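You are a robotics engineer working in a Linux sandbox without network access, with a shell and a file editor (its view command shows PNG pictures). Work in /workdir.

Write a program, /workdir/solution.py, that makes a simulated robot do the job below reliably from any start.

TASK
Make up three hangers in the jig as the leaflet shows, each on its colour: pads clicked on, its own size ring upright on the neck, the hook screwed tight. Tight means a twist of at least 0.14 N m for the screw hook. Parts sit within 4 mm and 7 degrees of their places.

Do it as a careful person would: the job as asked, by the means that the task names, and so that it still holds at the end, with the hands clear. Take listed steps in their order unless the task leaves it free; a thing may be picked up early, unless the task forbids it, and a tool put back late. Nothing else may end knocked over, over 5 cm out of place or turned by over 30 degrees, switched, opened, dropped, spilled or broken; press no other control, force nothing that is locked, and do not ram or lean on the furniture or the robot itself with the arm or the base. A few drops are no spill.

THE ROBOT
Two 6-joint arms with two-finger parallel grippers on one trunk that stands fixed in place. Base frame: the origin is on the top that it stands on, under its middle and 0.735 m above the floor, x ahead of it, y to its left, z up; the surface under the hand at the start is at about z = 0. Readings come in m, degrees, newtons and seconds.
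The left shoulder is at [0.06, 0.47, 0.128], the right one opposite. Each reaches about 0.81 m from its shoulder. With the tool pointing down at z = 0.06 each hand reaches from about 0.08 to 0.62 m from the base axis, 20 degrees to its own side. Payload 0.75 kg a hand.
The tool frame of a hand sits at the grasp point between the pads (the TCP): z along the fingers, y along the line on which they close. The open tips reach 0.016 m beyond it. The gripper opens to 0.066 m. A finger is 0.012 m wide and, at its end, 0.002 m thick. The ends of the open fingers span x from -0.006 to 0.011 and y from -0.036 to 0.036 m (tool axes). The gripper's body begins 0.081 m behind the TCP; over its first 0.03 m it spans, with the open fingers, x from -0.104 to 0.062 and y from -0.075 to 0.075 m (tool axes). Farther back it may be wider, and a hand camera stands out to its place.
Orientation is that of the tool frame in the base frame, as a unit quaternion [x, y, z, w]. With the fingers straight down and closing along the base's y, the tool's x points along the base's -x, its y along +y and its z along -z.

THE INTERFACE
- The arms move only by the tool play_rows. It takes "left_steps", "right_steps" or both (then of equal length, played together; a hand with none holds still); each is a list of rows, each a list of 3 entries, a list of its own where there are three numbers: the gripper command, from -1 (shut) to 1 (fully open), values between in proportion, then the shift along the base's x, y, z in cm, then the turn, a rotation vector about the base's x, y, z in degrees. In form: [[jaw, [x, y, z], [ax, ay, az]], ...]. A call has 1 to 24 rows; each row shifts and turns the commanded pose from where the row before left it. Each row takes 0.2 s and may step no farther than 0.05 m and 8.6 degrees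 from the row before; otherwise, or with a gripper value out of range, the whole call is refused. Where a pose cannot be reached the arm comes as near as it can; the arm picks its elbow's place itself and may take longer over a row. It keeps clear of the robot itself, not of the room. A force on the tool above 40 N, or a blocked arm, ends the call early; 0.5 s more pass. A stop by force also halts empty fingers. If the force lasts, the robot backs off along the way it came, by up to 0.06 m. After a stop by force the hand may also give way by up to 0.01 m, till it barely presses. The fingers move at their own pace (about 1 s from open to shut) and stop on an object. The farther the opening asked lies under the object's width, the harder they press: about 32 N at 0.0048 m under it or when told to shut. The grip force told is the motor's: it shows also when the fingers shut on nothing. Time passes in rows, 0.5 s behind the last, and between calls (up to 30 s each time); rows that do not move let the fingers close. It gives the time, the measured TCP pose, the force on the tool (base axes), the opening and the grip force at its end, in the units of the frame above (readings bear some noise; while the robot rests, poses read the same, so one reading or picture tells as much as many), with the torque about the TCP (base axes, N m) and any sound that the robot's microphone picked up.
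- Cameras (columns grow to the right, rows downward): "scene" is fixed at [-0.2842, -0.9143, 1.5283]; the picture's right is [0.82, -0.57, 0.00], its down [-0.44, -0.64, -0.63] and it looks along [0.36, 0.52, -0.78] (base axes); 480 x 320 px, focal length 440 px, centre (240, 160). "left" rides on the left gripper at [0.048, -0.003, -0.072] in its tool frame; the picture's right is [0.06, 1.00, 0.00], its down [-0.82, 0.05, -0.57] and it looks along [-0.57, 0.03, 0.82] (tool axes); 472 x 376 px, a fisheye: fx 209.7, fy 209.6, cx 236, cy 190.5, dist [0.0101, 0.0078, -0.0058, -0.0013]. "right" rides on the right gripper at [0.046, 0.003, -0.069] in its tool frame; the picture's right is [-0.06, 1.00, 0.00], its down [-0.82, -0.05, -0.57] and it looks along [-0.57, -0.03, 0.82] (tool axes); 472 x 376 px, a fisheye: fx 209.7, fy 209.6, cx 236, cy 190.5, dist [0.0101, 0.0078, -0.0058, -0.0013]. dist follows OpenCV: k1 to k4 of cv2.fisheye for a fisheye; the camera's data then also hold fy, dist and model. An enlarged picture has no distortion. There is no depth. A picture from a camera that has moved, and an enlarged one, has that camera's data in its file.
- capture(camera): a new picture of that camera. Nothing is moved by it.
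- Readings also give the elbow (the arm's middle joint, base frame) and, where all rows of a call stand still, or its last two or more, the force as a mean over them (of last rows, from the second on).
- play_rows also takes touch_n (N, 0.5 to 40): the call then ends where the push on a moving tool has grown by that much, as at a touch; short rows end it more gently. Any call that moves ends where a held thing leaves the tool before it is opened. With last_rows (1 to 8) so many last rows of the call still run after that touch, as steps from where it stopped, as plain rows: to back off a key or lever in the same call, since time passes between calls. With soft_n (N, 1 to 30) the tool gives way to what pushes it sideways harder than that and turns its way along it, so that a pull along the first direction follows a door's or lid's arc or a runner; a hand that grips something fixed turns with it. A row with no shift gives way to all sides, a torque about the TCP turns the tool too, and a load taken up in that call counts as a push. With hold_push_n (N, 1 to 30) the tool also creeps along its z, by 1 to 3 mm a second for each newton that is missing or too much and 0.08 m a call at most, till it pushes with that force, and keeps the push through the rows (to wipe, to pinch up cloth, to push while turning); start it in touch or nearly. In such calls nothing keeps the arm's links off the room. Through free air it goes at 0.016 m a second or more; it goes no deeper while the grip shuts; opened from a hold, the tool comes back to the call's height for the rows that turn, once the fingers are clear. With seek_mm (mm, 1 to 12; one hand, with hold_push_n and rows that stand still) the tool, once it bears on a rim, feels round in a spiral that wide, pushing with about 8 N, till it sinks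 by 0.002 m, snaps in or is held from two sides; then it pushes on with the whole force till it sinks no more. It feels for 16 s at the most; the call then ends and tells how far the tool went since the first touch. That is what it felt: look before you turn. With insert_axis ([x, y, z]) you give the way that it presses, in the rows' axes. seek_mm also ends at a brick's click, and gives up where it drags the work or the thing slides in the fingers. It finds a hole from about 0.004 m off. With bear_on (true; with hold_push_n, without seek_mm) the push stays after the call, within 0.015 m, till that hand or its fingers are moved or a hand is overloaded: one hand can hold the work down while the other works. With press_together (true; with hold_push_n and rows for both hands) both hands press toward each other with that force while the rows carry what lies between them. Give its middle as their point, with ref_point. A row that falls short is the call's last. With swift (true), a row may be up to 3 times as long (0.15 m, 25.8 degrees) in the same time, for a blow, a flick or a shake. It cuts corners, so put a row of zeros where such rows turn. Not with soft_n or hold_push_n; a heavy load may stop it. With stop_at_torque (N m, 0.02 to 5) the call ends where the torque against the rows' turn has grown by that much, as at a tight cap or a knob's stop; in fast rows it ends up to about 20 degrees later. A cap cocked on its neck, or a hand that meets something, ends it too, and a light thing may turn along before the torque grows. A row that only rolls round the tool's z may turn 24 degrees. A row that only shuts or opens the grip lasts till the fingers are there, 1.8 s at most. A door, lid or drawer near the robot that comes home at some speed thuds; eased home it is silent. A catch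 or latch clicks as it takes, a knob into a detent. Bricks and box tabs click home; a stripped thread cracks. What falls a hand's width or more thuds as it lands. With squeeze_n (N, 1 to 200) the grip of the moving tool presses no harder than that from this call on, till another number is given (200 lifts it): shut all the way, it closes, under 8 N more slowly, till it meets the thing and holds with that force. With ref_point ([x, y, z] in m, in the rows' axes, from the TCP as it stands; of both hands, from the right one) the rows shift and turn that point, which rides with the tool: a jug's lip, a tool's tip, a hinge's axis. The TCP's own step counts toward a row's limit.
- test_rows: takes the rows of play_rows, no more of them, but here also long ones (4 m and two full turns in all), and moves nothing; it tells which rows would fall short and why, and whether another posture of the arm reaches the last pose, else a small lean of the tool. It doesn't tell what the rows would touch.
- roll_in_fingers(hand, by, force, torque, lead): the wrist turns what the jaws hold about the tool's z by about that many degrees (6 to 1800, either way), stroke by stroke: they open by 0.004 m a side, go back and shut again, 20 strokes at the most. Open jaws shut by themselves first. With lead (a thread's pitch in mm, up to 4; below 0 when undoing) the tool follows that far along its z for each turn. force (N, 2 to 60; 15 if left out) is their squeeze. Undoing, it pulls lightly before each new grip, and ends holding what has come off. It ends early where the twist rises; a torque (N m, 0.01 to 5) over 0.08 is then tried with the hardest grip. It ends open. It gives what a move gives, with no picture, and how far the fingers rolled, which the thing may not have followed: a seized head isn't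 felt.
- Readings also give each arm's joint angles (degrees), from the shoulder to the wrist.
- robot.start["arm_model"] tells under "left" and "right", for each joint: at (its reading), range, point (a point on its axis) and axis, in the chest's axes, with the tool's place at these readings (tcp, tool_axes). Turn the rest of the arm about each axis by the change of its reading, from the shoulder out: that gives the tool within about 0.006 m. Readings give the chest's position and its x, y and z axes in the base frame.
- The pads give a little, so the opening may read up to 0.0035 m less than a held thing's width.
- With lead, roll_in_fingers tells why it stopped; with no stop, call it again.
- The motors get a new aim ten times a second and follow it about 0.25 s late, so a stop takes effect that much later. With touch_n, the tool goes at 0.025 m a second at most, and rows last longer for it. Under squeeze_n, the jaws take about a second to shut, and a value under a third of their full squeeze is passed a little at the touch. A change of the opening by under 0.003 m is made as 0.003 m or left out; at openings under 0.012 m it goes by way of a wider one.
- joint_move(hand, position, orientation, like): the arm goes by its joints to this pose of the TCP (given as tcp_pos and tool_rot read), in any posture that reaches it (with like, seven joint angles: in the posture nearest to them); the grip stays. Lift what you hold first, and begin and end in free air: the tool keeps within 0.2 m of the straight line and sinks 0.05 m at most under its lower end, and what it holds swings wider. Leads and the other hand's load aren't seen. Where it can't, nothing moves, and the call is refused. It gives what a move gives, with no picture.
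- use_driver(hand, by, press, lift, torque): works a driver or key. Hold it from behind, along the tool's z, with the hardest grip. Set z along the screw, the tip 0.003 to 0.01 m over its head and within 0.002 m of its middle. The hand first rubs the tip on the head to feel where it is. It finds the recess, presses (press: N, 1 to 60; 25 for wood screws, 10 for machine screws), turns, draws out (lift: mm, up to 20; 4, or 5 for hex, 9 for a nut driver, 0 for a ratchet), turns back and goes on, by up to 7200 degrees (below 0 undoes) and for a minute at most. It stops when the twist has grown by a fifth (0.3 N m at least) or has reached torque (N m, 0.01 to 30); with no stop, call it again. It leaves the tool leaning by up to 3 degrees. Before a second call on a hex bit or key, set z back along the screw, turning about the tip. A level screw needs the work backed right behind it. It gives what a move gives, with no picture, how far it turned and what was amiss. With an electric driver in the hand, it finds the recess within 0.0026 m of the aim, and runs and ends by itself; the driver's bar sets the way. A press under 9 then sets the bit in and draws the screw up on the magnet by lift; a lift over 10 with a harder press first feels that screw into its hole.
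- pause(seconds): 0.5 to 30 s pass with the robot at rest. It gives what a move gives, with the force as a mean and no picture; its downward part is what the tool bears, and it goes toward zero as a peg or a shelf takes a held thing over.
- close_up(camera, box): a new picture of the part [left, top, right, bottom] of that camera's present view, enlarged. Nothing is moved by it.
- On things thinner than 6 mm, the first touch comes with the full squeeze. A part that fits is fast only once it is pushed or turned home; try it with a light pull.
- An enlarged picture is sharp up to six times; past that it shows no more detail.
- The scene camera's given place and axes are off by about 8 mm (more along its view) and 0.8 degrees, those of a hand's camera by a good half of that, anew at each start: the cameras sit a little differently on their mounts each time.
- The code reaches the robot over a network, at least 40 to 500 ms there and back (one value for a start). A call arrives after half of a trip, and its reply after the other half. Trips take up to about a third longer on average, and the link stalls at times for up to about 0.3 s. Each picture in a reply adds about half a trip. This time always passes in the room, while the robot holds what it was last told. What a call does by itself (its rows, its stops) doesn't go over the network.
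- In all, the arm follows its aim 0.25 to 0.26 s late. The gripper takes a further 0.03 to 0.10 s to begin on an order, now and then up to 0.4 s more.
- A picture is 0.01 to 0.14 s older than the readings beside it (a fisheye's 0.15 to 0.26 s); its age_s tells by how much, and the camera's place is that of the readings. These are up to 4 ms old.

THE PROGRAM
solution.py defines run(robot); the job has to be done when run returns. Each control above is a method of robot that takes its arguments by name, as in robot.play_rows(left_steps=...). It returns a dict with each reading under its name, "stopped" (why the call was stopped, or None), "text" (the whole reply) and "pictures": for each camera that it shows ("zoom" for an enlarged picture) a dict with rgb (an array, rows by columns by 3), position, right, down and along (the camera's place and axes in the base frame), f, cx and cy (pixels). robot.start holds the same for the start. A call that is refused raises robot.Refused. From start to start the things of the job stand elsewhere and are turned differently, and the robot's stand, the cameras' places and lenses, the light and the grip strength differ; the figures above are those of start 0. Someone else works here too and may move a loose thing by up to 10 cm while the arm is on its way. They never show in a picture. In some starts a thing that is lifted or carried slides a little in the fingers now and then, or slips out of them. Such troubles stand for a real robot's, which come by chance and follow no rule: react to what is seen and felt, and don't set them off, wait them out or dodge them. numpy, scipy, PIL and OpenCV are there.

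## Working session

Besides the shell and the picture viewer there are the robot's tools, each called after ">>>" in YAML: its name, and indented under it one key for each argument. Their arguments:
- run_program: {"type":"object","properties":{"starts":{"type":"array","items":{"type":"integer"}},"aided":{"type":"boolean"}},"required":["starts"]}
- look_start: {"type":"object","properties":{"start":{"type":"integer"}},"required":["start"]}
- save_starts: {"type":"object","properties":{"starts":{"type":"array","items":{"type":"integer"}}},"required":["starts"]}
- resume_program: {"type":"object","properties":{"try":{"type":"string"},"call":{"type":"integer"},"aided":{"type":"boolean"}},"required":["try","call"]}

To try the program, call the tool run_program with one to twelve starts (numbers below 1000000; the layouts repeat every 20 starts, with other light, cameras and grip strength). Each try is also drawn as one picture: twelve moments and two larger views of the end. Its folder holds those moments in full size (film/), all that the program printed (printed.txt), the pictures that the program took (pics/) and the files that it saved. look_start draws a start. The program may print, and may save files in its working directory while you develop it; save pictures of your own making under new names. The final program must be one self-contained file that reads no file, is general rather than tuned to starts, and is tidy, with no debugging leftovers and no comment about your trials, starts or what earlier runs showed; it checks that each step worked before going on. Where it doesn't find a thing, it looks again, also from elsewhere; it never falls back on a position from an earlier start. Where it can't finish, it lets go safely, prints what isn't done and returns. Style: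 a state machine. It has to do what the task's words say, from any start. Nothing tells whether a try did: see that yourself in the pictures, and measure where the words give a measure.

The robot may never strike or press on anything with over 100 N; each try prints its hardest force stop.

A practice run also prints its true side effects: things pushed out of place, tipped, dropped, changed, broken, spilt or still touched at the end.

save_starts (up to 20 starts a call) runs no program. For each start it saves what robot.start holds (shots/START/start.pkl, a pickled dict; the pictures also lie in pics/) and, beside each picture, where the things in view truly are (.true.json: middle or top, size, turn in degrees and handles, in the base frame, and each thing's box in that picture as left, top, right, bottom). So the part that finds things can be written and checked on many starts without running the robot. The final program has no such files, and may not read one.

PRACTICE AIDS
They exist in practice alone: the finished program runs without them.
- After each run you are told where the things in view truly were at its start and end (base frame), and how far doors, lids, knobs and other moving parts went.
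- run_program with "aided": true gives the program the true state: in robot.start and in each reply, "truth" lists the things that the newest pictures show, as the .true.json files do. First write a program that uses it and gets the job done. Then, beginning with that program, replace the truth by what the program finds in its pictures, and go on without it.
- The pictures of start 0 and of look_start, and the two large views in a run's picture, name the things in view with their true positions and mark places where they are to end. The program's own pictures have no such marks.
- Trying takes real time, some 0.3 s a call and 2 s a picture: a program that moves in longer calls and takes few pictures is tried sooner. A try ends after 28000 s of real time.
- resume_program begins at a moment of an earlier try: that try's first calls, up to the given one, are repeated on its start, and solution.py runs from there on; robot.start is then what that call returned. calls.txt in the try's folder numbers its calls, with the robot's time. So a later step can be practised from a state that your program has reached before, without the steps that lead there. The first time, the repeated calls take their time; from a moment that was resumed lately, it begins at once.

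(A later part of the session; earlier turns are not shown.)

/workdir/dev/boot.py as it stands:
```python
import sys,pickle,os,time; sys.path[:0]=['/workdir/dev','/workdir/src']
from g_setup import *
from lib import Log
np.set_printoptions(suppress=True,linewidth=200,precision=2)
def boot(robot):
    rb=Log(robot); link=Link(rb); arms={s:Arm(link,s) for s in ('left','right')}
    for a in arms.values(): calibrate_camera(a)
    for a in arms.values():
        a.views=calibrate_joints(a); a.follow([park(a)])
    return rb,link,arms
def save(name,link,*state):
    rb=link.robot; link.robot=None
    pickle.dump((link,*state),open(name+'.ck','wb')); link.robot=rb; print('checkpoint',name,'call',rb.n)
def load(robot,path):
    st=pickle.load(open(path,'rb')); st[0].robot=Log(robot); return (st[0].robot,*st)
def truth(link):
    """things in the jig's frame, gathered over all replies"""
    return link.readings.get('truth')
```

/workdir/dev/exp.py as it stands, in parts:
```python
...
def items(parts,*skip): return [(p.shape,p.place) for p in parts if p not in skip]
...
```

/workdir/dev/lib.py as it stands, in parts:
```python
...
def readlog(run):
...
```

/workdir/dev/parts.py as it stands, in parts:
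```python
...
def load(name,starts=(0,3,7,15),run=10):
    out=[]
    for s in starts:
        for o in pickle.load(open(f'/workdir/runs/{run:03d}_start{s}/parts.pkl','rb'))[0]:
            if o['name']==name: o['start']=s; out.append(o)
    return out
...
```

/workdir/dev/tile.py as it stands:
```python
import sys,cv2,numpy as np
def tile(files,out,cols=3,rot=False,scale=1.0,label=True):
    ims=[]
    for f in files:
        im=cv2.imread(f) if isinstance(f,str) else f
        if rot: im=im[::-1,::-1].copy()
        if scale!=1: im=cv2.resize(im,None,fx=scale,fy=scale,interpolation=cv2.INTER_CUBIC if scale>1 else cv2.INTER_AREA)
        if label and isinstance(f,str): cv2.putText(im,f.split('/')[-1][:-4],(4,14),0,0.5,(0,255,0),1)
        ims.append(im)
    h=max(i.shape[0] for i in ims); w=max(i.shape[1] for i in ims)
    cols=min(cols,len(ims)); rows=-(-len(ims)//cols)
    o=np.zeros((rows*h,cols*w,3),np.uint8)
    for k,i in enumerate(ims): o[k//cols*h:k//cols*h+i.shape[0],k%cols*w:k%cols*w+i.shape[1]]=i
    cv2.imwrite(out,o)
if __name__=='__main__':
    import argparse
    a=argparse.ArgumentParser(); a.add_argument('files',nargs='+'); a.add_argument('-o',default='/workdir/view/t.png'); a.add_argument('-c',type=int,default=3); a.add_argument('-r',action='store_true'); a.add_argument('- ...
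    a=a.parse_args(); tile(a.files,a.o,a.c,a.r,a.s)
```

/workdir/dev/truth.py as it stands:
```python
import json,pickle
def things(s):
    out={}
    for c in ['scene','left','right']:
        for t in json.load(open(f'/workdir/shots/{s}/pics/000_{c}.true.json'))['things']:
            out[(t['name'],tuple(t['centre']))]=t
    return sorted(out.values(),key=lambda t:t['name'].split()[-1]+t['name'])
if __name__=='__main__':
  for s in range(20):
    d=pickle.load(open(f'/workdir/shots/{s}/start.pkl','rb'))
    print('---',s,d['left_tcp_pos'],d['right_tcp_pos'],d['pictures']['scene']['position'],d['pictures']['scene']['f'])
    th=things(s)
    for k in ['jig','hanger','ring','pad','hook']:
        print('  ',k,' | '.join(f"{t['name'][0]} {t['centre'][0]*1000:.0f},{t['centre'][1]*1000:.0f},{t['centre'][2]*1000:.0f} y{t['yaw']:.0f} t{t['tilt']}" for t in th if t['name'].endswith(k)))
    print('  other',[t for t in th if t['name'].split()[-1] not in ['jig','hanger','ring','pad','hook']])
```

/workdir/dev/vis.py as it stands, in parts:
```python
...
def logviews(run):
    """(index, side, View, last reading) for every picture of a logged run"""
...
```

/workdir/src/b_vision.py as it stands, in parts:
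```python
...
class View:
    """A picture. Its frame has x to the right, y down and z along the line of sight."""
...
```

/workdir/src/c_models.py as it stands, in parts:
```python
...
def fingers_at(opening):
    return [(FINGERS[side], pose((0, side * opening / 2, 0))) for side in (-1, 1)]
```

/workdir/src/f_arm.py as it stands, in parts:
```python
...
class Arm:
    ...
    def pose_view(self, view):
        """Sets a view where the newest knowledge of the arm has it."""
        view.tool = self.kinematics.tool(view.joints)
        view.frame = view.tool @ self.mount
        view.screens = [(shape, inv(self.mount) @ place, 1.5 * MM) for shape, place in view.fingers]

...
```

>>> run_program:
  starts: [0,1,2,3,4,5,6,7,8,9]

```text
start 0: the program ran to its end; ended at 125 s after 84 calls; force stops 0; side effects: none; picture: runs/030_start0/film.png
truly, at the start (base frame, m): yellow hanger middle [0.37, 0.367, 0.055], turned 0.0 degrees; yellow size ring middle [0.404, -0.148, 0.019], turned -45.0 degrees; red hanger middle [0.417, 0.445, 0.055], turned 3.0 degrees; red size ring middle [0.187, -0.049, 0.013], turned -85.0 degrees; blue hanger middle [0.37, 0.305, 0.055], turned 0.0 degrees; blue size ring middle [0.363, -0.339, 0.014], turned -43.0 degrees; screw hook middle [0.514, -0.002, 0.017], turned 138.0 degrees; shoulder pad middle [0.429, -0.205, 0.022], turned 100.0 degrees; shoulder pad middle [0.547, -0.182, 0.017], turned 72.0 degrees; screw hook middle [0.54, -0.325, 0.007], turned -13.0 degrees; shoulder pad middle [0.308, -0.177, 0.022], turned -169.0 degrees; shoulder pad middle [0.224, -0.117, 0.022], turned -175.0 degrees; screw hook middle [0.469, -0.295, 0.018], turned -110.0 degrees; shoulder pad middle [0.245, -0.299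, 0.022], turned 39.0 degrees; shoulder pad middle [0.196, 0.014, 0.019], turned 172.0 degrees; hanger jig middle [0.37, 0.09, 0.027], turned -90.0 degrees
truly, at the end (base frame, m): yellow hanger middle [0.37, 0.367, 0.055], turned 0.0 degrees; yellow size ring middle [0.404, -0.148, 0.019], turned -45.0 degrees; red hanger middle [0.417, 0.445, 0.055], turned 3.0 degrees; red size ring middle [0.187, -0.049, 0.013], turned -85.0 degrees; blue hanger middle [0.37, 0.305, 0.055], turned 0.0 degrees; blue size ring middle [0.363, -0.339, 0.014], turned -43.0 degrees; screw hook middle [0.514, -0.002, 0.017], turned 138.0 degrees; shoulder pad middle [0.429, -0.205, 0.022], turned 100.0 degrees; shoulder pad middle [0.547, -0.182, 0.017], turned 72.0 degrees; screw hook middle [0.54, -0.325, 0.007], turned -13.0 degrees; shoulder pad middle [0.308, -0.177, 0.022], turned -169.0 degrees; shoulder pad middle [0.224, -0.117, 0.022], turned -175.0 degrees; screw hook middle [0.469, -0.295, 0.018], turned -110.0 degrees; shoulder pad middle [0.245, -0.299, 0.022], turned 39.0 degrees; shoulder pad middle [0.196, 0.014, 0.019], turned 172.0 degrees; yellow rain smock middle [0.401, -0.585, 0.034], its own corners (two of the hem, then the upper outer ends) [[0.368, -0.594, 0.006], [0.352, -0.61, 0.007], [0.397, -0.695, 0.005], [0.321, -0.495, 0.005]], the middle of its top edge [0.539, -0.62, 0.005], 25% lying open
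checkpoint cal call 64
view [0.   0.3  0.01] 0.5991604135585535 0 [-28.84   6.94  89.57  21.71 104.03  50.62]
True
view [0.   0.06 0.01] 0.46067252813768955 0 [-59.84  22.88  66.39  28.87  99.43  80.61]
True
view [-0.08 -0.12  0.01] 0.7262979728888106 0 [ 75.17  24.84  66.14 -30.61  87.26 -91.87]
True
view [ 0.08 -0.12  0.01] 0.4960895862385804 0 [  56.73   34.6    49.83  -23.4    77.9  -130.06]
True
view [ 0.08 -0.34  0.01] 0.3857812692682152 0 [ 43.25  10.45  87.47 -30.42  75.85 -99.51]
True
view [-0.08 -0.34  0.01] 0.2937491764287934 0 [ 63.39  -8.03 110.06 -31.12  81.18 -79.51]
True
checkpoint surveyed call 84

start 1: the program ran to its end; ended at 140 s after 74 calls; force stops 0; side effects: none; picture: runs/030_start1/film.png
truly, at the start (base frame, m): yellow hanger middle [0.37, 0.317, 0.055], turned 0.0 degrees; yellow size ring middle [0.41, -0.17, 0.019], turned -126.0 degrees; red hanger middle [0.364, 0.457, 0.051], turned 163.0 degrees; red size ring middle [0.427, -0.371, 0.019], turned -71.0 degrees; blue hanger middle [0.37, 0.255, 0.055], turned 0.0 degrees; blue size ring middle [0.219, -0.064, 0.019], turned 66.0 degrees; screw hook middle [0.211, -0.117, 0.013], turned 31.0 degrees; shoulder pad middle [0.211, 0.008, 0.022], turned -146.0 degrees; screw hook middle [0.394, -0.221, 0.018], turned 9.0 degrees; shoulder pad middle [0.196, -0.365, 0.017], turned 78.0 degrees; shoulder pad middle [0.219, -0.232, 0.022], turned -127.0 degrees; screw hook middle [0.484, -0.366, 0.013], turned -141.0 degrees; shoulder pad middle [0.35, -0.302, 0.022], turned -40.0 degrees; shoulder pad middle [0.351, -0.378, 0.022], turned 102.0 degrees; hanger jig middle [0.37, 0.04, 0.027], turned -90.0 degrees; black work board middle [0.37, 0.04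, 0.013], turned -90.0 degrees
truly, at the end (base frame, m): yellow hanger middle [0.37, 0.317, 0.055], turned 0.0 degrees; yellow size ring middle [0.41, -0.17, 0.019], turned -126.0 degrees; red hanger middle [0.364, 0.457, 0.051], turned 163.0 degrees; red size ring middle [0.427, -0.371, 0.019], turned -71.0 degrees; blue hanger middle [0.37, 0.255, 0.055], turned 0.0 degrees; blue size ring middle [0.219, -0.064, 0.019], turned 66.0 degrees; screw hook middle [0.211, -0.117, 0.013], turned 31.0 degrees; shoulder pad middle [0.523, -0.111, 0.022], turned -3.0 degrees; shoulder pad middle [0.211, 0.008, 0.022], turned -146.0 degrees; screw hook middle [0.394, -0.221, 0.018], turned 9.0 degrees; shoulder pad middle [0.196, -0.365, 0.017], turned 78.0 degrees; shoulder pad middle [0.219, -0.232, 0.022], turned -127.0 degrees; screw hook middle [0.484, -0.366, 0.013], turned -141.0 degrees; shoulder pad middle [0.35, -0.302, 0.022], turned -40.0 degrees; shoulder pad middle [0.351, -0.378, 0.022], turned 102.0 degrees; yellow rain smock middle [0.401, -0.635, 0.034], its own corners (two of the hem, then the upper outer ends) [[0.368, -0.644, 0.006], [0.352, -0.66, 0.007], [0.397, -0.745, 0.005], [0.321, -0.545, 0.005]], the middle of its top edge [0.539, -0.67, 0.005], 25% lying open
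checkpoint cal call 54
view [0.   0.3  0.01] 0.5564699178289869 0 [-36.4    5.81  91.99  22.19  97.92  55.76]
True
view [0.   0.06 0.01] 0.4181382050225924 0 [-62.28  24.55  64.65  27.78  91.12  90.37]
True
view [-0.08 -0.12  0.01] 0.7209498969946067 0 [ 71.15  19.34  72.01 -24.09  91.96 -85.27]
True
view [ 0.08 -0.12  0.01] 0.4338777372099166 0 [  53.31   29.01   56.61  -21.61   80.65 -121.92]
True
view [ 0.08 -0.34  0.01] 0.34659408722098434 0 [ 35.73   8.39  87.75 -24.63  80.87 -96.98]
True
view [-0.08 -0.34  0.01] 0.32528767820594723 0 [ 54.94 -12.64 112.21 -23.58  86.26 -78.33]
True
checkpoint surveyed call 74

start 2: the program ran to its end; ended at 109 s after 74 calls; force stops 0; side effects: none; picture: runs/030_start2/film.png
truly, at the start (base frame, m): yellow hanger middle [0.37, 0.367, 0.055], turned 0.0 degrees; yellow size ring middle [0.267, -0.168, 0.019], turned -102.0 degrees; red hanger middle [0.364, 0.46, 0.055], turned -177.0 degrees; red size ring middle [0.194, -0.227, 0.013], turned 153.0 degrees; blue hanger middle [0.37, 0.305, 0.055], turned 0.0 degrees; blue size ring middle [0.363, -0.121, 0.019], turned 115.0 degrees; screw hook middle [0.496, -0.225, 0.018], turned -93.0 degrees; shoulder pad middle [0.308, -0.296, 0.022], turned 175.0 degrees; shoulder pad middle [0.522, 0.089, 0.022], turned -103.0 degrees; screw hook middle [0.421, -0.267, 0.018], turned -179.0 degrees; shoulder pad middle [0.196, -0.054, 0.019], turned -149.0 degrees; shoulder pad middle [0.299, -0.109, 0.022], turned 51.0 degrees; screw hook middle [0.478, -0.331, 0.012], turned -155.0 degrees; shoulder pad middle [0.216, -0.285, 0.022], turned 107.0 degrees; shoulder pad middle [0.196, -0.164, 0.017], turned 80.0 degrees; hanger jig middle [0.37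, 0.09, 0.027], turned -90.0 degrees
truly, at the end (base frame, m): yellow hanger middle [0.37, 0.367, 0.055], turned 0.0 degrees; yellow size ring middle [0.267, -0.168, 0.019], turned -102.0 degrees; red hanger middle [0.364, 0.46, 0.055], turned -177.0 degrees; red size ring middle [0.194, -0.227, 0.013], turned 153.0 degrees; blue hanger middle [0.37, 0.305, 0.055], turned 0.0 degrees; blue size ring middle [0.363, -0.121, 0.019], turned 115.0 degrees; screw hook middle [0.496, -0.225, 0.018], turned -93.0 degrees; shoulder pad middle [0.308, -0.296, 0.022], turned 175.0 degrees; shoulder pad middle [0.522, 0.089, 0.022], turned -103.0 degrees; screw hook middle [0.421, -0.267, 0.018], turned -179.0 degrees; shoulder pad middle [0.196, -0.054, 0.019], turned -149.0 degrees; shoulder pad middle [0.299, -0.109, 0.022], turned 51.0 degrees; screw hook middle [0.478, -0.331, 0.012], turned -155.0 degrees; shoulder pad middle [0.216, -0.285, 0.022], turned 107.0 degrees; shoulder pad middle [0.196, -0.164, 0.017], turned 80.0 degrees; yellow rain smock middle [0.401, -0.585, 0.034], its own corners (two of the hem, then the upper outer ends) [[0.368, -0.594, 0.006], [0.352, -0.61, 0.007], [0.397, -0.695, 0.005], [0.321, -0.495, 0.005]], the middle of its top edge [0.539, -0.62, 0.005], 25% lying open
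checkpoint cal call 54
view [0.   0.3  0.01] 0.5430096502043047 0 [-27.55   5.94  91.83  20.43 102.04  46.6 ]
True
view [0.   0.06 0.01] 0.44230559068159314 0 [-59.01  22.51  68.39  27.63  97.37  75.99]
True
view [-0.08 -0.12  0.01] 0.7592052724932179 0 [ 73.2   23.68  66.54 -25.39  86.6  -97.15]
True
view [ 0.08 -0.12  0.01] 0.4948957075571311 0 [  54.75   33.81   49.7   -17.78   77.16 -135.29]
True
view [ 0.08 -0.34  0.01] 0.3809729556091721 0 [  40.63    9.55   87.36  -24.73   75.03 -105.45]
True
view [-0.08 -0.34  0.01] 0.29499807583282484 0 [ 60.88  -9.39 110.22 -25.79  80.72 -85.42]
True
checkpoint surveyed call 74

start 3: the program ran to its end; ended at 115 s after 72 calls; force stops 0; side effects: none; picture: runs/030_start3/film.png
truly, at the start (base frame, m): yellow hanger middle [0.37, 0.267, 0.055], turned 0.0 degrees; yellow size ring middle [0.353, -0.244, 0.019], turned 82.0 degrees; red hanger middle [0.355, 0.404, 0.051], turned -166.0 degrees; red size ring middle [0.187, -0.002, 0.013], turned -81.0 degrees; blue hanger middle [0.37, 0.205, 0.055], turned 0.0 degrees; blue size ring middle [0.446, -0.209, 0.019], turned -54.0 degrees; screw hook middle [0.233, -0.113, 0.018], turned -25.0 degrees; shoulder pad middle [0.206, -0.217, 0.022], turned 70.0 degrees; shoulder pad middle [0.545, -0.427, 0.017], turned -85.0 degrees; screw hook middle [0.456, -0.33, 0.018], turned -65.0 degrees; shoulder pad middle [0.251, -0.352, 0.022], turned -60.0 degrees; shoulder pad middle [0.396, -0.308, 0.022], turned 21.0 degrees; screw hook middle [0.516, -0.356, 0.018], turned 20.0 degrees; shoulder pad middle [0.252, -0.427, 0.022], turned -145.0 degrees; shoulder pad middle [0.391, -0.397, 0.022], turned 70.0 degrees; hanger jig middle [0.37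, -0.01, 0.027], turned -90.0 degrees
truly, at the end (base frame, m): yellow hanger middle [0.37, 0.267, 0.055], turned 0.0 degrees; yellow size ring middle [0.353, -0.244, 0.019], turned 82.0 degrees; red hanger middle [0.355, 0.404, 0.051], turned -166.0 degrees; red size ring middle [0.187, -0.002, 0.013], turned -81.0 degrees; blue hanger middle [0.37, 0.205, 0.055], turned 0.0 degrees; blue size ring middle [0.446, -0.209, 0.019], turned -54.0 degrees; screw hook middle [0.233, -0.113, 0.018], turned -25.0 degrees; shoulder pad middle [0.206, -0.217, 0.022], turned 70.0 degrees; shoulder pad middle [0.545, -0.427, 0.017], turned -85.0 degrees; screw hook middle [0.456, -0.33, 0.018], turned -65.0 degrees; shoulder pad middle [0.251, -0.352, 0.022], turned -60.0 degrees; shoulder pad middle [0.396, -0.308, 0.022], turned 21.0 degrees; screw hook middle [0.516, -0.356, 0.018], turned 20.0 degrees; shoulder pad middle [0.252, -0.427, 0.022], turned -145.0 degrees; shoulder pad middle [0.391, -0.397, 0.022], turned 70.0 degrees; yellow rain smock middle [0.401, -0.685, 0.034], its own corners (two of the hem, then the upper outer ends) [[0.368, -0.694, 0.006], [0.352, -0.71, 0.007], [0.397, -0.795, 0.005], [0.321, -0.595, 0.005]], the middle of its top edge [0.539, -0.72, 0.005], 25% lying open
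checkpoint cal call 52
view [0.   0.3  0.01] 0.6222465041753269 0 [-41.56  10.01  84.08  17.5  102.59  55.44]
True
view [0.   0.06 0.01] 0.5336740437989794 0 [-63.34  24.33  62.55  23.05  84.28 111.47]
True
view [-0.08 -0.12  0.01] 0.6729914837969131 0 [ 44.89  19.03  73.99  22.23 101.24  50.99]
True
view [ 0.08 -0.12  0.01] 0.43289130201915393 0 [30.5  34.23 49.38 26.94 98.79 78.68]
True
view [ 0.08 -0.34  0.01] 0.4298990678459248 0 [ 3.5  11.47 84.94 25.77 90.45 66.63]
True
view [-0.08 -0.34  0.01] 0.3843104195231316 0 [  8.34 -12.3  113.09  22.66  92.65  51.17]
True
checkpoint surveyed call 72

start 4: the program ran to its end; ended at 106 s after 74 calls; force stops 0; side effects: none; picture: runs/030_start4/film.png
truly, at the start (base frame, m): yellow hanger middle [0.37, 0.367, 0.055], turned 0.0 degrees; yellow size ring middle [0.187, -0.194, 0.013], turned 91.0 degrees; red hanger middle [0.328, 0.509, 0.051], turned -149.0 degrees; red size ring middle [0.548, -0.216, 0.008], turned 162.0 degrees; blue hanger middle [0.37, 0.305, 0.055], turned 0.0 degrees; blue size ring middle [0.321, -0.246, 0.019], turned 100.0 degrees; screw hook middle [0.201, -0.045, 0.012], turned 163.0 degrees; shoulder pad middle [0.447, -0.131, 0.022], turned -53.0 degrees; shoulder pad middle [0.361, -0.136, 0.022], turned -19.0 degrees; screw hook middle [0.506, -0.334, 0.014], turned -57.0 degrees; shoulder pad middle [0.393, -0.319, 0.022], turned -51.0 degrees; shoulder pad middle [0.274, -0.12, 0.022], turned -94.0 degrees; screw hook middle [0.427, -0.247, 0.018], turned 169.0 degrees; shoulder pad middle [0.241, -0.286, 0.022], turned 73.0 degrees; shoulder pad middle [0.318, -0.339, 0.017], turned 30.0 degrees; hanger jig middle [0.37, 0.09, 0.027], turned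 -90.0 degrees
truly, at the end (base frame, m): yellow hanger middle [0.37, 0.367, 0.055], turned 0.0 degrees; yellow size ring middle [0.187, -0.194, 0.013], turned 91.0 degrees; red hanger middle [0.328, 0.509, 0.051], turned -149.0 degrees; red size ring middle [0.548, -0.216, 0.008], turned 162.0 degrees; blue hanger middle [0.37, 0.305, 0.055], turned 0.0 degrees; blue size ring middle [0.321, -0.246, 0.019], turned 100.0 degrees; screw hook middle [0.201, -0.045, 0.012], turned 163.0 degrees; shoulder pad middle [0.447, -0.131, 0.022], turned -53.0 degrees; shoulder pad middle [0.361, -0.136, 0.022], turned -19.0 degrees; screw hook middle [0.506, -0.334, 0.014], turned -57.0 degrees; shoulder pad middle [0.393, -0.319, 0.022], turned -51.0 degrees; shoulder pad middle [0.274, -0.12, 0.022], turned -94.0 degrees; screw hook middle [0.427, -0.247, 0.018], turned 169.0 degrees; shoulder pad middle [0.241, -0.286, 0.022], turned 73.0 degrees; shoulder pad middle [0.318, -0.339, 0.017], turned 30.0 degrees; yellow rain smock middle [0.401, -0.585, 0.034], its own corners (two of the hem, then the upper outer ends) [[0.368, -0.594, 0.006], [0.352, -0.61, 0.007], [0.397, -0.695, 0.005], [0.321, -0.495, 0.005]], the middle of its top edge [0.539, -0.62, 0.005], 25% lying open
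checkpoint cal call 54
view [0.   0.3  0.01] 0.5677758241321993 0 [-26.1    5.28  91.2   18.45 103.    48.56]
True
view [0.   0.06 0.01] 0.4532450733986858 0 [-57.54  21.94  67.6   25.55  98.39  78.14]
True
view [-0.08 -0.12  0.01] 0.7818460914234486 0 [ 73.89  24.78  62.62 -27.52  90.32 -97.72]
True
view [ 0.08 -0.12  0.01] 0.5465608350279287 0 [  55.67   35.15   45.35  -20.12   81.24 -135.44]
True
view [ 0.08 -0.34  0.01] 0.3999011332281883 0 [  41.81   10.34   84.32  -27.01   78.53 -105.45]
True
view [-0.08 -0.34  0.01] 0.3073739311973961 0 [ 61.69  -8.63 107.3  -27.87  83.86 -85.72]
True
checkpoint surveyed call 74

start 5: the program ran to its end; ended at 97 s after 74 calls; force stops 0; side effects: none; picture: runs/030_start5/film.png
truly, at the start (base frame, m): yellow hanger middle [0.37, 0.317, 0.055], turned 0.0 degrees; yellow size ring middle [0.244, -0.389, 0.014], turned -123.0 degrees; red hanger middle [0.455, 0.374, 0.054], turned 1.0 degrees; red size ring middle [0.311, -0.339, 0.019], turned 151.0 degrees; blue hanger middle [0.37, 0.255, 0.055], turned 0.0 degrees; blue size ring middle [0.351, -0.158, 0.019], turned -140.0 degrees; screw hook middle [0.533, -0.111, 0.012], turned -34.0 degrees; shoulder pad middle [0.263, -0.222, 0.022], turned 71.0 degrees; shoulder pad middle [0.192, -0.205, 0.017], turned -85.0 degrees; screw hook middle [0.52, -0.309, 0.017], turned 31.0 degrees; shoulder pad middle [0.188, -0.347, 0.016], turned 94.0 degrees; shoulder pad middle [0.364, -0.242, 0.022], turned 123.0 degrees; screw hook middle [0.508, -0.369, 0.014], turned 34.0 degrees; shoulder pad middle [0.327, -0.401, 0.016], turned -170.0 degrees; shoulder pad middle [0.438, -0.386, 0.017], turned 13.0 degrees; hanger jig middle [0.37,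 0.04, 0.027], turned -90.0 degrees
truly, at the end (base frame, m): yellow hanger middle [0.37, 0.317, 0.055], turned 0.0 degrees; yellow size ring middle [0.244, -0.389, 0.014], turned -123.0 degrees; red hanger middle [0.455, 0.374, 0.054], turned 1.0 degrees; red size ring middle [0.311, -0.339, 0.019], turned 151.0 degrees; blue hanger middle [0.37, 0.255, 0.055], turned 0.0 degrees; blue size ring middle [0.351, -0.158, 0.019], turned -140.0 degrees; screw hook middle [0.533, -0.111, 0.012], turned -34.0 degrees; shoulder pad middle [0.263, -0.222, 0.022], turned 71.0 degrees; shoulder pad middle [0.192, -0.205, 0.017], turned -85.0 degrees; screw hook middle [0.52, -0.309, 0.017], turned 31.0 degrees; shoulder pad middle [0.188, -0.347, 0.016], turned 94.0 degrees; shoulder pad middle [0.364, -0.242, 0.022], turned 123.0 degrees; screw hook middle [0.508, -0.369, 0.014], turned 34.0 degrees; shoulder pad middle [0.327, -0.401, 0.016], turned -170.0 degrees; shoulder pad middle [0.438, -0.386, 0.017], turned 13.0 degrees; yellow rain smock middle [0.401, -0.635, 0.034], its own corners (two of the hem, then the upper outer ends) [[0.368, -0.644, 0.006], [0.352, -0.66, 0.007], [0.397, -0.745, 0.005], [0.321, -0.544, 0.005]], the middle of its top edge [0.539, -0.67, 0.005], 25% lying open
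checkpoint cal call 54
view [0.   0.3  0.01] 0.6405636096522125 0 [ -5.29   4.98  90.84 -27.88  99.71 -49.32]
True
view [0.   0.06 0.01] 0.41997043200496664 0 [-35.29  24.1   62.81 -32.19  94.68 -80.43]
True
view [-0.08 -0.12  0.01] 0.7473186868053363 0 [48.08 20.91 69.56 24.37 93.78 73.69]
True
view [ 0.08 -0.12  0.01] 0.4425810437549768 0 [ 35.97  33.6   48.87  23.78  88.35 102.18]
True
view [ 0.08 -0.34  0.01] 0.39565937869854684 0 [11.11 13.15 81.06 24.29 89.07 74.76]
True
view [-0.08 -0.34  0.01] 0.36680531516821047 0 [ 18.77  -9.6  109.    22.64  89.8   61.5 ]
True
checkpoint surveyed call 74

start 6: the program ran to its end; ended at 107 s after 72 calls; force stops 0; side effects: none; picture: runs/030_start6/film.png
truly, at the start (base frame, m): yellow hanger middle [0.37, 0.317, 0.055], turned 0.0 degrees; yellow size ring middle [0.507, -0.235, 0.019], turned -30.0 degrees; red hanger middle [0.421, 0.43, 0.055], turned 9.0 degrees; red size ring middle [0.209, -0.093, 0.019], turned 164.0 degrees; blue hanger middle [0.37, 0.255, 0.055], turned 0.0 degrees; blue size ring middle [0.383, -0.146, 0.019], turned 138.0 degrees; screw hook middle [0.19, -0.163, 0.013], turned -114.0 degrees; shoulder pad middle [0.302, -0.267, 0.022], turned -76.0 degrees; shoulder pad middle [0.213, 0.037, 0.022], turned -109.0 degrees; screw hook middle [0.477, -0.374, 0.013], turned 148.0 degrees; shoulder pad middle [0.394, -0.222, 0.022], turned -174.0 degrees; shoulder pad middle [0.359, -0.385, 0.017], turned 178.0 degrees; screw hook middle [0.43, -0.159, 0.018], turned 110.0 degrees; shoulder pad middle [0.239, -0.244, 0.022], turned 39.0 degrees; shoulder pad middle [0.219, -0.387, 0.02], turned -143.0 degrees; hanger jig middle [0.37, 0.04, 0.027], turned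 -90.0 degrees
truly, at the end (base frame, m): yellow hanger middle [0.37, 0.317, 0.055], turned 0.0 degrees; yellow size ring middle [0.507, -0.235, 0.019], turned -30.0 degrees; red hanger middle [0.421, 0.43, 0.055], turned 9.0 degrees; red size ring middle [0.209, -0.093, 0.019], turned 164.0 degrees; blue hanger middle [0.37, 0.255, 0.055], turned 0.0 degrees; blue size ring middle [0.383, -0.146, 0.019], turned 138.0 degrees; screw hook middle [0.19, -0.163, 0.013], turned -114.0 degrees; shoulder pad middle [0.302, -0.267, 0.022], turned -76.0 degrees; shoulder pad middle [0.213, 0.037, 0.022], turned -109.0 degrees; screw hook middle [0.477, -0.374, 0.013], turned 148.0 degrees; shoulder pad middle [0.394, -0.222, 0.022], turned -174.0 degrees; shoulder pad middle [0.359, -0.385, 0.017], turned 178.0 degrees; screw hook middle [0.43, -0.159, 0.018], turned 110.0 degrees; shoulder pad middle [0.239, -0.244, 0.022], turned 39.0 degrees; shoulder pad middle [0.219, -0.387, 0.02], turned -143.0 degrees; yellow rain smock middle [0.401, -0.635, 0.034], its own corners (two of the hem, then the upper outer ends) [[0.368, -0.644, 0.006], [0.352, -0.66, 0.007], [0.397, -0.745, 0.005], [0.321, -0.544, 0.005]], the middle of its top edge [0.539, -0.67, 0.005], 25% lying open
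checkpoint cal call 52
view [0.   0.3  0.01] 0.5701749801511808 0 [-36.92   3.92  94.18  21.62  97.52  58.49]
True
view [0.   0.06 0.01] 0.4120117597142702 0 [-61.7   21.78  68.67  26.83  89.45  93.55]
True
view [-0.08 -0.12  0.01] 0.7314315315743034 0 [ 73.6   13.17  81.03 -29.59  82.91 -95.16]
True
view [ 0.08 -0.12  0.01] 0.356725553688801 0 [  55.61   29.08   56.44  -27.18   82.74 -115.28]
True
view [ 0.08 -0.34  0.01] 0.3565681109423936 0 [ 38.78   8.97  86.71 -29.86  83.94 -89.86]
True
view [-0.08 -0.34  0.01] 0.33750299566388975 0 [ 58.27 -11.39 110.75 -28.23  89.49 -70.97]
True
checkpoint surveyed call 72

start 7: the program ran to its end; ended at 121 s after 72 calls; force stops 0; side effects: none; picture: runs/030_start7/film.png
truly, at the start (base frame, m): yellow hanger middle [0.37, 0.267, 0.055], turned 0.0 degrees; yellow size ring middle [0.401, -0.389, 0.019], turned -132.0 degrees; red hanger middle [0.382, 0.401, 0.051], turned 166.0 degrees; red size ring middle [0.206, -0.256, 0.019], turned 67.0 degrees; blue hanger middle [0.37, 0.205, 0.055], turned 0.0 degrees; blue size ring middle [0.427, -0.339, 0.019], turned -108.0 degrees; screw hook middle [0.549, -0.367, 0.012], turned -68.0 degrees; shoulder pad middle [0.212, -0.331, 0.022], turned -5.0 degrees; shoulder pad middle [0.269, -0.292, 0.022], turned -89.0 degrees; screw hook middle [0.314, -0.205, 0.018], turned 131.0 degrees; shoulder pad middle [0.216, -0.143, 0.022], turned -22.0 degrees; shoulder pad middle [0.536, -0.439, 0.017], turned 117.0 degrees; screw hook middle [0.454, -0.191, 0.018], turned -88.0 degrees; shoulder pad middle [0.24, -0.44, 0.017], turned -152.0 degrees; shoulder pad middle [0.414, -0.252, 0.022], turned 159.0 degrees; hanger jig middle [0.37, -0.01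, 0.027], turned -90.0 degrees
truly, at the end (base frame, m): yellow hanger middle [0.37, 0.267, 0.055], turned 0.0 degrees; yellow size ring middle [0.401, -0.389, 0.019], turned -132.0 degrees; red hanger middle [0.382, 0.401, 0.051], turned 166.0 degrees; red size ring middle [0.206, -0.256, 0.019], turned 67.0 degrees; blue hanger middle [0.37, 0.205, 0.055], turned 0.0 degrees; blue size ring middle [0.427, -0.339, 0.019], turned -108.0 degrees; screw hook middle [0.549, -0.367, 0.012], turned -68.0 degrees; shoulder pad middle [0.212, -0.331, 0.022], turned -5.0 degrees; shoulder pad middle [0.269, -0.292, 0.022], turned -89.0 degrees; screw hook middle [0.314, -0.205, 0.018], turned 131.0 degrees; shoulder pad middle [0.216, -0.143, 0.022], turned -22.0 degrees; shoulder pad middle [0.536, -0.439, 0.017], turned 117.0 degrees; screw hook middle [0.454, -0.191, 0.018], turned -88.0 degrees; shoulder pad middle [0.24, -0.44, 0.017], turned -152.0 degrees; shoulder pad middle [0.414, -0.252, 0.022], turned 159.0 degrees; yellow rain smock middle [0.401, -0.685, 0.034], its own corners (two of the hem, then the upper outer ends) [[0.368, -0.694, 0.006], [0.352, -0.71, 0.007], [0.397, -0.795, 0.005], [0.321, -0.595, 0.005]], the middle of its top edge [0.539, -0.72, 0.005], 25% lying open
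checkpoint cal call 52
view [0.   0.3  0.01] 0.6253748067999908 0 [-44.95   6.24  90.05  25.41  94.97  69.99]
True
view [0.   0.06 0.01] 0.4441093070922373 0 [-64.49  26.75  59.7   26.91  85.61 110.48]
True
view [-0.08 -0.12  0.01] 0.7134268515870272 0 [ 70.68  12.11  82.79 -29.88  91.2  -83.61]
True
view [ 0.08 -0.12  0.01] 0.37855290859907975 0 [  53.18   29.64   55.85  -30.19   91.79 -103.46]
True
view [ 0.08 -0.34  0.01] 0.37621195683640407 0 [ 32.38  12.05  82.78 -29.91  92.03 -82.08]
True
view [-0.08 -0.34  0.01] 0.3977175709613998 0 [ 50.99 -17.63 116.85 -30.02  87.51 -81.39]
True
checkpoint surveyed call 72

start 8: the program ran to its end; ended at 103 s after 74 calls; force stops 0; side effects: none; picture: runs/030_start8/film.png
truly, at the start (base frame, m): yellow hanger middle [0.37, 0.367, 0.055], turned 0.0 degrees; yellow size ring middle [0.296, -0.327, 0.019], turned -29.0 degrees; red hanger middle [0.37, 0.429, 0.055], turned 0.0 degrees; red size ring middle [0.201, -0.331, 0.014], turned -39.0 degrees; blue hanger middle [0.37, 0.305, 0.055], turned 0.0 degrees; blue size ring middle [0.543, -0.205, 0.014], turned -63.0 degrees; screw hook middle [0.521, 0.055, 0.013], turned -115.0 degrees; shoulder pad middle [0.215, 0.153, 0.022], turned 79.0 degrees; shoulder pad middle [0.358, -0.345, 0.017], turned -146.0 degrees; screw hook middle [0.373, -0.255, 0.018], turned -117.0 degrees; shoulder pad middle [0.434, -0.344, 0.017], turned 168.0 degrees; shoulder pad middle [0.188, -0.015, 0.017], turned 63.0 degrees; screw hook middle [0.506, -0.288, 0.018], turned -45.0 degrees; shoulder pad middle [0.314, -0.262, 0.022], turned -37.0 degrees; shoulder pad middle [0.196, -0.245, 0.018], turned 171.0 degrees; hanger jig middle [0.37, 0.09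, 0.027], turned -90.0 degrees
truly, at the end (base frame, m): yellow hanger middle [0.37, 0.367, 0.055], turned 0.0 degrees; yellow size ring middle [0.296, -0.327, 0.019], turned -29.0 degrees; red hanger middle [0.37, 0.429, 0.055], turned 0.0 degrees; red size ring middle [0.201, -0.331, 0.014], turned -39.0 degrees; blue hanger middle [0.37, 0.305, 0.055], turned 0.0 degrees; blue size ring middle [0.543, -0.205, 0.014], turned -63.0 degrees; screw hook middle [0.521, 0.055, 0.013], turned -115.0 degrees; shoulder pad middle [0.215, 0.153, 0.022], turned 79.0 degrees; shoulder pad middle [0.358, -0.345, 0.017], turned -146.0 degrees; screw hook middle [0.373, -0.255, 0.018], turned -117.0 degrees; shoulder pad middle [0.434, -0.344, 0.017], turned 168.0 degrees; shoulder pad middle [0.188, -0.015, 0.017], turned 63.0 degrees; screw hook middle [0.506, -0.288, 0.018], turned -45.0 degrees; shoulder pad middle [0.314, -0.262, 0.022], turned -37.0 degrees; shoulder pad middle [0.196, -0.245, 0.018], turned 171.0 degrees; yellow rain smock middle [0.401, -0.585, 0.034], its own corners (two of the hem, then the upper outer ends) [[0.368, -0.594, 0.006], [0.352, -0.61, 0.007], [0.397, -0.695, 0.005], [0.321, -0.495, 0.005]], the middle of its top edge [0.539, -0.62, 0.005], 25% lying open
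checkpoint cal call 54
view [0.   0.3  0.01] 0.527516935081596 0 [-27.9    6.76  91.32  19.11 101.27  45.6 ]
True
view [0.   0.06 0.01] 0.4411573684492928 0 [-59.54  22.54  68.31  26.24  96.92  74.75]
True
view [-0.08 -0.12  0.01] 0.7519688552214007 0 [ 73.8   22.8   68.75 -24.82  84.7  -97.5 ]
True
view [ 0.08 -0.12  0.01] 0.4619926575275852 0 [  54.92   31.76   53.93  -17.34   73.95 -135.86]
True
view [ 0.08 -0.34  0.01] 0.3533406974871608 0 [  41.23    8.31   89.62  -24.38   73.23 -105.81]
True
view [-0.08 -0.34  0.01] 0.29665901218132185 0 [ 62.2  -10.   111.47 -25.33  79.8  -85.39]
True
checkpoint surveyed call 74

start 9: the program ran to its end; ended at 106 s after 74 calls; force stops 0; side effects: none; picture: runs/030_start9/film.png
truly, at the start (base frame, m): yellow hanger middle [0.47, 0.4, 0.051], turned 177.0 degrees; yellow size ring middle [0.547, -0.246, 0.013], turned 8.0 degrees; red hanger middle [0.421, 0.513, 0.051], turned 22.0 degrees; red size ring middle [0.218, -0.182, 0.019], turned -38.0 degrees; blue hanger middle [0.37, 0.305, 0.055], turned 0.0 degrees; blue size ring middle [0.427, -0.171, 0.019], turned 149.0 degrees; screw hook middle [0.554, -0.336, 0.011], turned -147.0 degrees; shoulder pad middle [0.293, -0.158, 0.022], turned 145.0 degrees; shoulder pad middle [0.513, -0.173, 0.022], turned -37.0 degrees; screw hook middle [0.523, -0.036, 0.018], turned 86.0 degrees; shoulder pad middle [0.381, -0.274, 0.022], turned -142.0 degrees; shoulder pad middle [0.251, -0.355, 0.011], turned -7.0 degrees; screw hook middle [0.469, -0.333, 0.014], turned 65.0 degrees; shoulder pad middle [0.313, -0.343, 0.017], turned 74.0 degrees; shoulder pad middle [0.314, -0.237, 0.022], turned 25.0 degrees; hanger jig middle [0.37,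 0.09, 0.027], turned -90.0 degrees
truly, at the end (base frame, m): yellow hanger middle [0.47, 0.4, 0.051], turned 177.0 degrees; yellow size ring middle [0.547, -0.246, 0.013], turned 8.0 degrees; red hanger middle [0.421, 0.513, 0.051], turned 22.0 degrees; red size ring middle [0.218, -0.182, 0.019], turned -38.0 degrees; blue hanger middle [0.37, 0.305, 0.055], turned 0.0 degrees; blue size ring middle [0.427, -0.171, 0.019], turned 149.0 degrees; screw hook middle [0.554, -0.336, 0.011], turned -147.0 degrees; shoulder pad middle [0.293, -0.158, 0.022], turned 145.0 degrees; shoulder pad middle [0.513, -0.173, 0.022], turned -37.0 degrees; screw hook middle [0.523, -0.036, 0.018], turned 86.0 degrees; shoulder pad middle [0.381, -0.274, 0.022], turned -142.0 degrees; shoulder pad middle [0.251, -0.355, 0.011], turned -7.0 degrees; screw hook middle [0.469, -0.333, 0.014], turned 65.0 degrees; shoulder pad middle [0.313, -0.343, 0.017], turned 74.0 degrees; shoulder pad middle [0.314, -0.237, 0.022], turned 25.0 degrees; yellow rain smock middle [0.401, -0.585, 0.034], its own corners (two of the hem, then the upper outer ends) [[0.368, -0.594, 0.006], [0.352, -0.61, 0.007], [0.397, -0.695, 0.005], [0.321, -0.495, 0.005]], the middle of its top edge [0.539, -0.62, 0.005], 25% lying open
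checkpoint cal call 54
view [0.   0.3  0.01] 0.6090755934245603 0 [-28.16   0.71  96.7   19.62  97.98  63.89]
True
view [0.   0.06 0.01] 0.3683936058969944 0 [-56.91  14.01  79.1   23.4   87.91  93.69]
True
view [-0.08 -0.12  0.01] 0.7929036668584155 0 [  75.59   23.5    64.37  -28.39   87.8  -100.95]
True
view [ 0.08 -0.12  0.01] 0.4813541013169025 0 [  56.94   31.91   50.92  -21.45   76.65 -138.47]
True
view [ 0.08 -0.34  0.01] 0.369633484603237 0 [  43.59    8.55   86.95  -28.38   75.89 -108.53]
True
view [-0.08 -0.34  0.01] 0.29214361475304773 0 [ 64.22  -9.7  108.47 -28.74  82.16 -88.56]
True
checkpoint surveyed call 74
```

```bash
cd /workdir; cat > dev/sv.py <<'E'
from exp import *
from lib import readlog
def survey_views(run,st):
    link,arms,_=pickle.load(open(f'/workdir/runs/{run:03d}_start{st}/surveyed.ck','rb'))
    out=[]
    for name,kw,r,tag,_ in readlog((run,st)):
        if 'time' in r: link.readings=r
        if tag=='survey' and name in('capture','close_up'):
            A=arms[kw['camera']]; v=View(list(r['pictures'].values())[0]); v.joints=A.joints; v.fingers=fingers_at(A.width); A.pose_view(v); v.side=A.side; out.append(v)
    return out,arms
E
cd dev; python3 - <<'E'
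from sv import *
from tile import tile
ims=[]
for st in (0,4,9):
    vs,_=survey_views(30,st); print([v.rgb.shape for v in vs[:2]])
    for k in (8,9,10): ims.append(vs[k].rgb[...,::-1].copy())
tile(ims,'/workdir/view/t.png',3)
E
```

```text
[(376, 472, 3), (472, 472, 3)]
[(376, 472, 3), (472, 472, 3)]
[(376, 472, 3), (472, 472, 3)]
```

View /workdir/view/t.png

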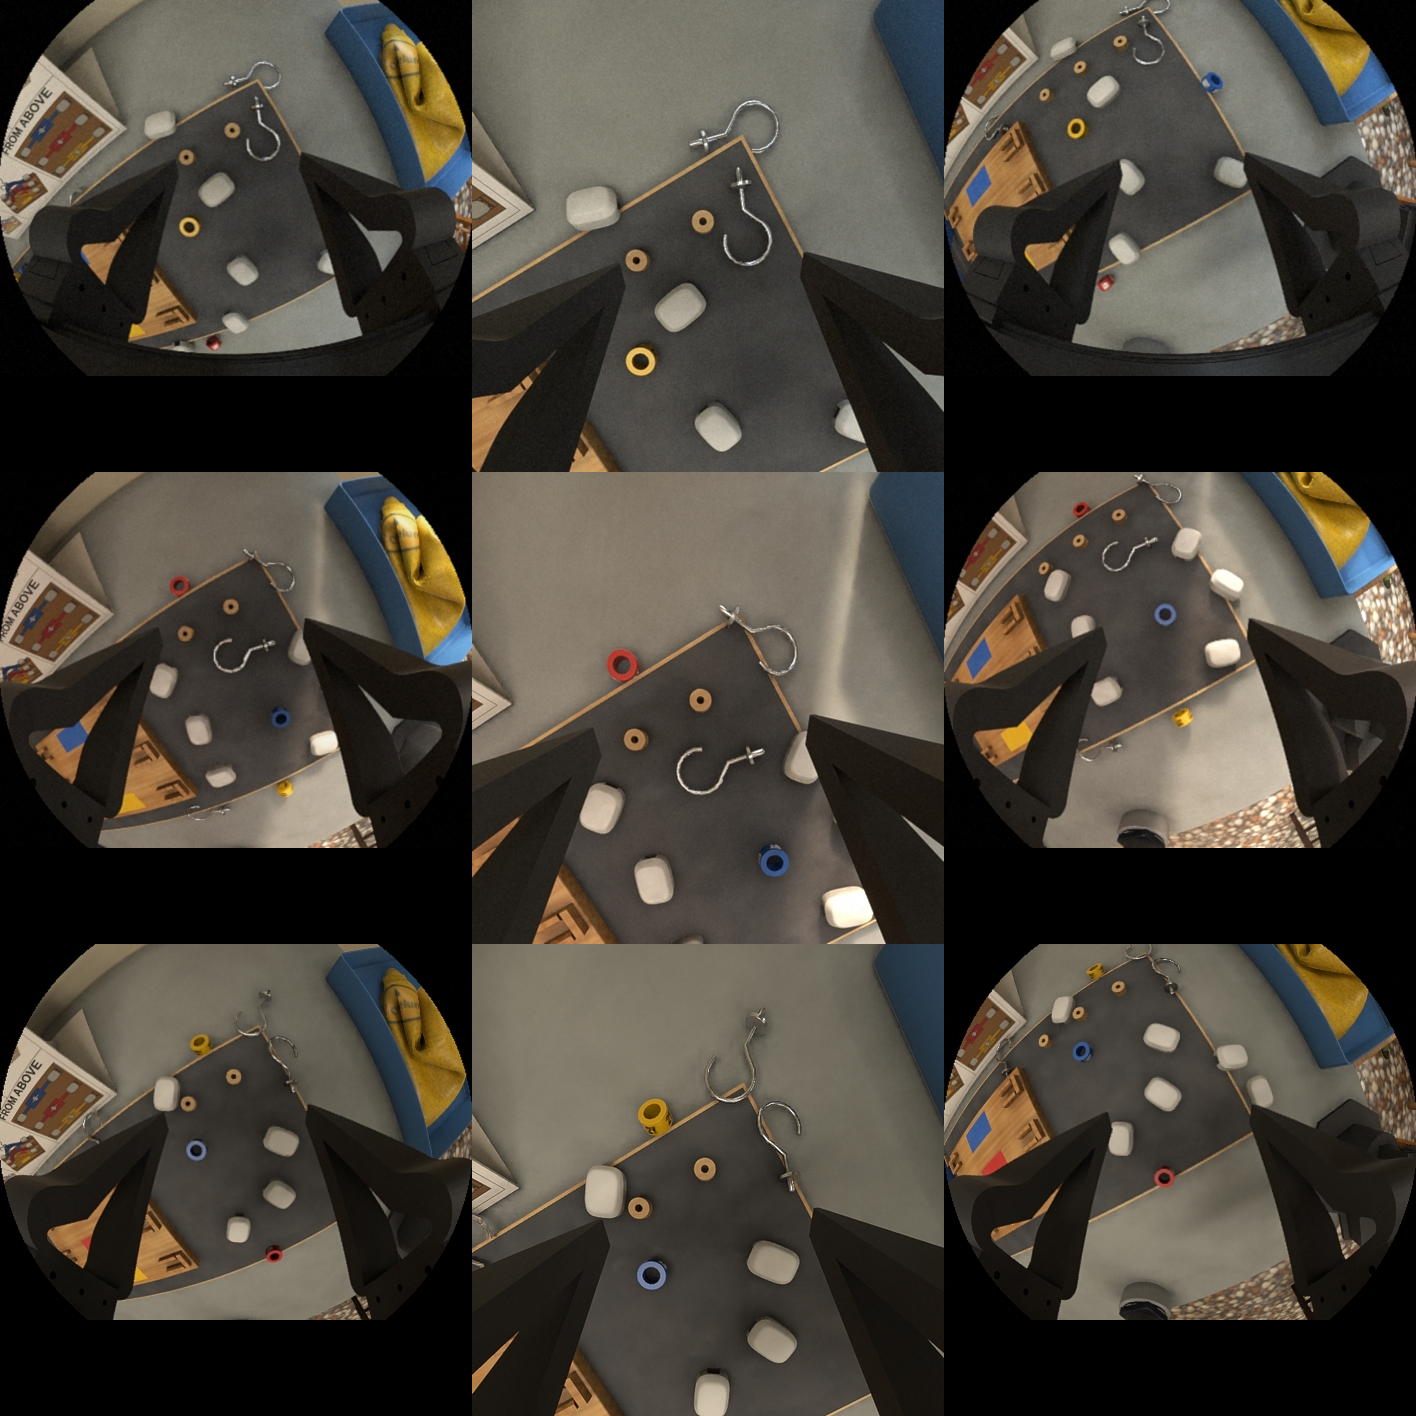

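```bash
cd /workdir; python3 - <<'E'
import json
t=json.load(open('shots/4/pics/000_scene.true.json'))['things']
for x in t[:20]: print({k:v for k,v in x.items() if k!='box'})
E
cd dev; python3 - <<'E'
from sv import *
from truth import things
from tile import tile
# unwrap ring walls from close-ups at hand
import glob
from vis import logviews
for run in (10,):
  for st in (0,3,7,15):
    vs=logviews((run,st)); print(st,len(vs),[ (v.index,v.tag) for v in vs if v.zoom and 'ring' in str(v.tag)][:12])
E
cat dev/parts.py 2>/dev/null | head -20; cat parts.py
```

```text
{'name': 'yellow hanger', 'centre': [0.37, 0.367, 0.055], 'size': [0.28, 0.022, 0.088], 'yaw': 0.0, 'tilt': 0, 'foot_top_z': [0.011, 0.099]}
{'name': 'yellow size ring', 'centre': [0.187, -0.194, 0.013], 'size': [0.027, 0.027, 0.015], 'yaw': 91.0, 'tilt': 90, 'foot_top_z': [-0.005, 0.03]}
{'name': 'red hanger', 'centre': [0.328, 0.509, 0.051], 'size': [0.28, 0.022, 0.088], 'yaw': -149.0, 'tilt': 3, 'foot_top_z': [0.0, 0.101]}
{'name': 'red size ring', 'centre': [0.548, -0.216, 0.008], 'size': [0.027, 0.027, 0.015], 'yaw': 162.0, 'tilt': 0, 'foot_top_z': [0.0, 0.015]}
{'name': 'blue hanger', 'centre': [0.37, 0.305, 0.055], 'size': [0.28, 0.022, 0.088], 'yaw': 0.0, 'tilt': 0, 'foot_top_z': [0.011, 0.099]}
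{'name': 'blue size ring', 'centre': [0.321, -0.246, 0.019], 'size': [0.027, 0.027, 0.015], 'yaw': 100.0, 'tilt': 0, 'foot_top_z': [0.011, 0.026]}
{'name': 'screw hook', 'centre': [0.201, -0.045, 0.012], 'size': [0.047, 0.02, 0.086], 'yaw': 163.0, 'tilt': 87, 'foot_top_z': [-0.002, 0.025]}
{'name': 'shoulder pad', 'centre': [0.447, -0.131, 0.022], 'size': [0.044, 0.034, 0.021], 'yaw': -53.0, 'tilt': 0, 'foot_top_z': [0.011, 0.032]}
{'name': 'shoulder pad', 'centre': [0.361, -0.136, 0.022], 'size': [0.044, 0.034, 0.021], 'yaw': -19.0, 'tilt': 0, 'foot_top_z': [0.011, 0.032]}
{'name': 'screw hook', 'centre': [0.506, -0.334, 0.014], 'size': [0.047, 0.02, 0.086], 'yaw': -57.0, 'tilt': 103, 'foot_top_z': [-0.012, 0.039]}
{'name': 'shoulder pad', 'centre': [0.393, -0.319, 0.022], 'size': [0.044, 0.034, 0.021], 'yaw': -51.0, 'tilt': 0, 'foot_top_z': [0.011, 0.032]}
{'name': 'shoulder pad', 'centre': [0.274, -0.12, 0.022], 'size': [0.044, 0.034, 0.021], 'yaw': -94.0, 'tilt': 0, 'foot_top_z': [0.011, 0.032]}
{'name': 'screw hook', 'centre': [0.427, -0.247, 0.018], 'size': [0.047, 0.02, 0.086], 'yaw': 169.0, 'tilt': 96, 'foot_top_z': [0.002, 0.033]}
{'name': 'shoulder pad', 'centre': [0.241, -0.286, 0.022], 'size': [0.044, 0.034, 0.021], 'yaw': 73.0, 'tilt': 0, 'foot_top_z': [0.011, 0.032]}
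{'name': 'shoulder pad', 'centre': [0.318, -0.339, 0.017], 'size': [0.044, 0.034, 0.021], 'yaw': 30.0, 'tilt': 27, 'foot_top_z': [0.0, 0.034]}
{'name': 'hanger jig', 'centre': [0.37, 0.09, 0.027], 'size': [0.31, 0.22, 0.032], 'yaw': -90.0, 'tilt': 0, 'foot_top_z': [0.011, 0.043]}
0 114 []
3 107 []
7 101 []
15 105 []
from vis import *
from f_arm import *
def load(name,starts=(0,3,7,15),run=10):
    out=[]
    for s in starts:
        for o in pickle.load(open(f'/workdir/runs/{run:03d}_start{s}/parts.pkl','rb'))[0]:
            if o['name']==name: o['start']=s; out.append(o)
    return out
def show(v,g=None):
    im=v.rgb[...,::-1].astype(float); g=g or min(2.5,200/np.percentile(im,98))
    return np.clip(im*g,0,255).astype(np.uint8)
def rect(v,T,xr,zr,res,y=0.,step=10,g=None):
    u,w=np.meshgrid(np.arange(*xr,res),np.arange(zr[1],zr[0],-res)); P=put(T,np.stack([u,0*u+y,w],-1)*MM)
    im=v.colours(v.pixels(P))[...,::-1]; im=np.clip(im*(g or 200/np.percentile(im,97)),0,255).astype(np.uint8).copy(); o=im.copy()
    for a in range(-(-xr[0]//step)*step,xr[1],step): x=round((a-xr[0])/res); cv2.line(o,(x,0),(x,9999),(0,255,0)); cv2.putText(im,str(a),(x-8,im.shape[0]-3),0,.35,(0,0,255))
    for a in range(-(-zr[0]//step)*step,zr[1],step): y_=round((zr[1]-a)/res); cv2.line(o,(0,y_),(9999,y_),(0,255,0)); cv2.putText(im,str(a),(2,y_+3),0,.35,(0,0,255))
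    return cv2.addWeighted(im,.75,o,.25,0)
```

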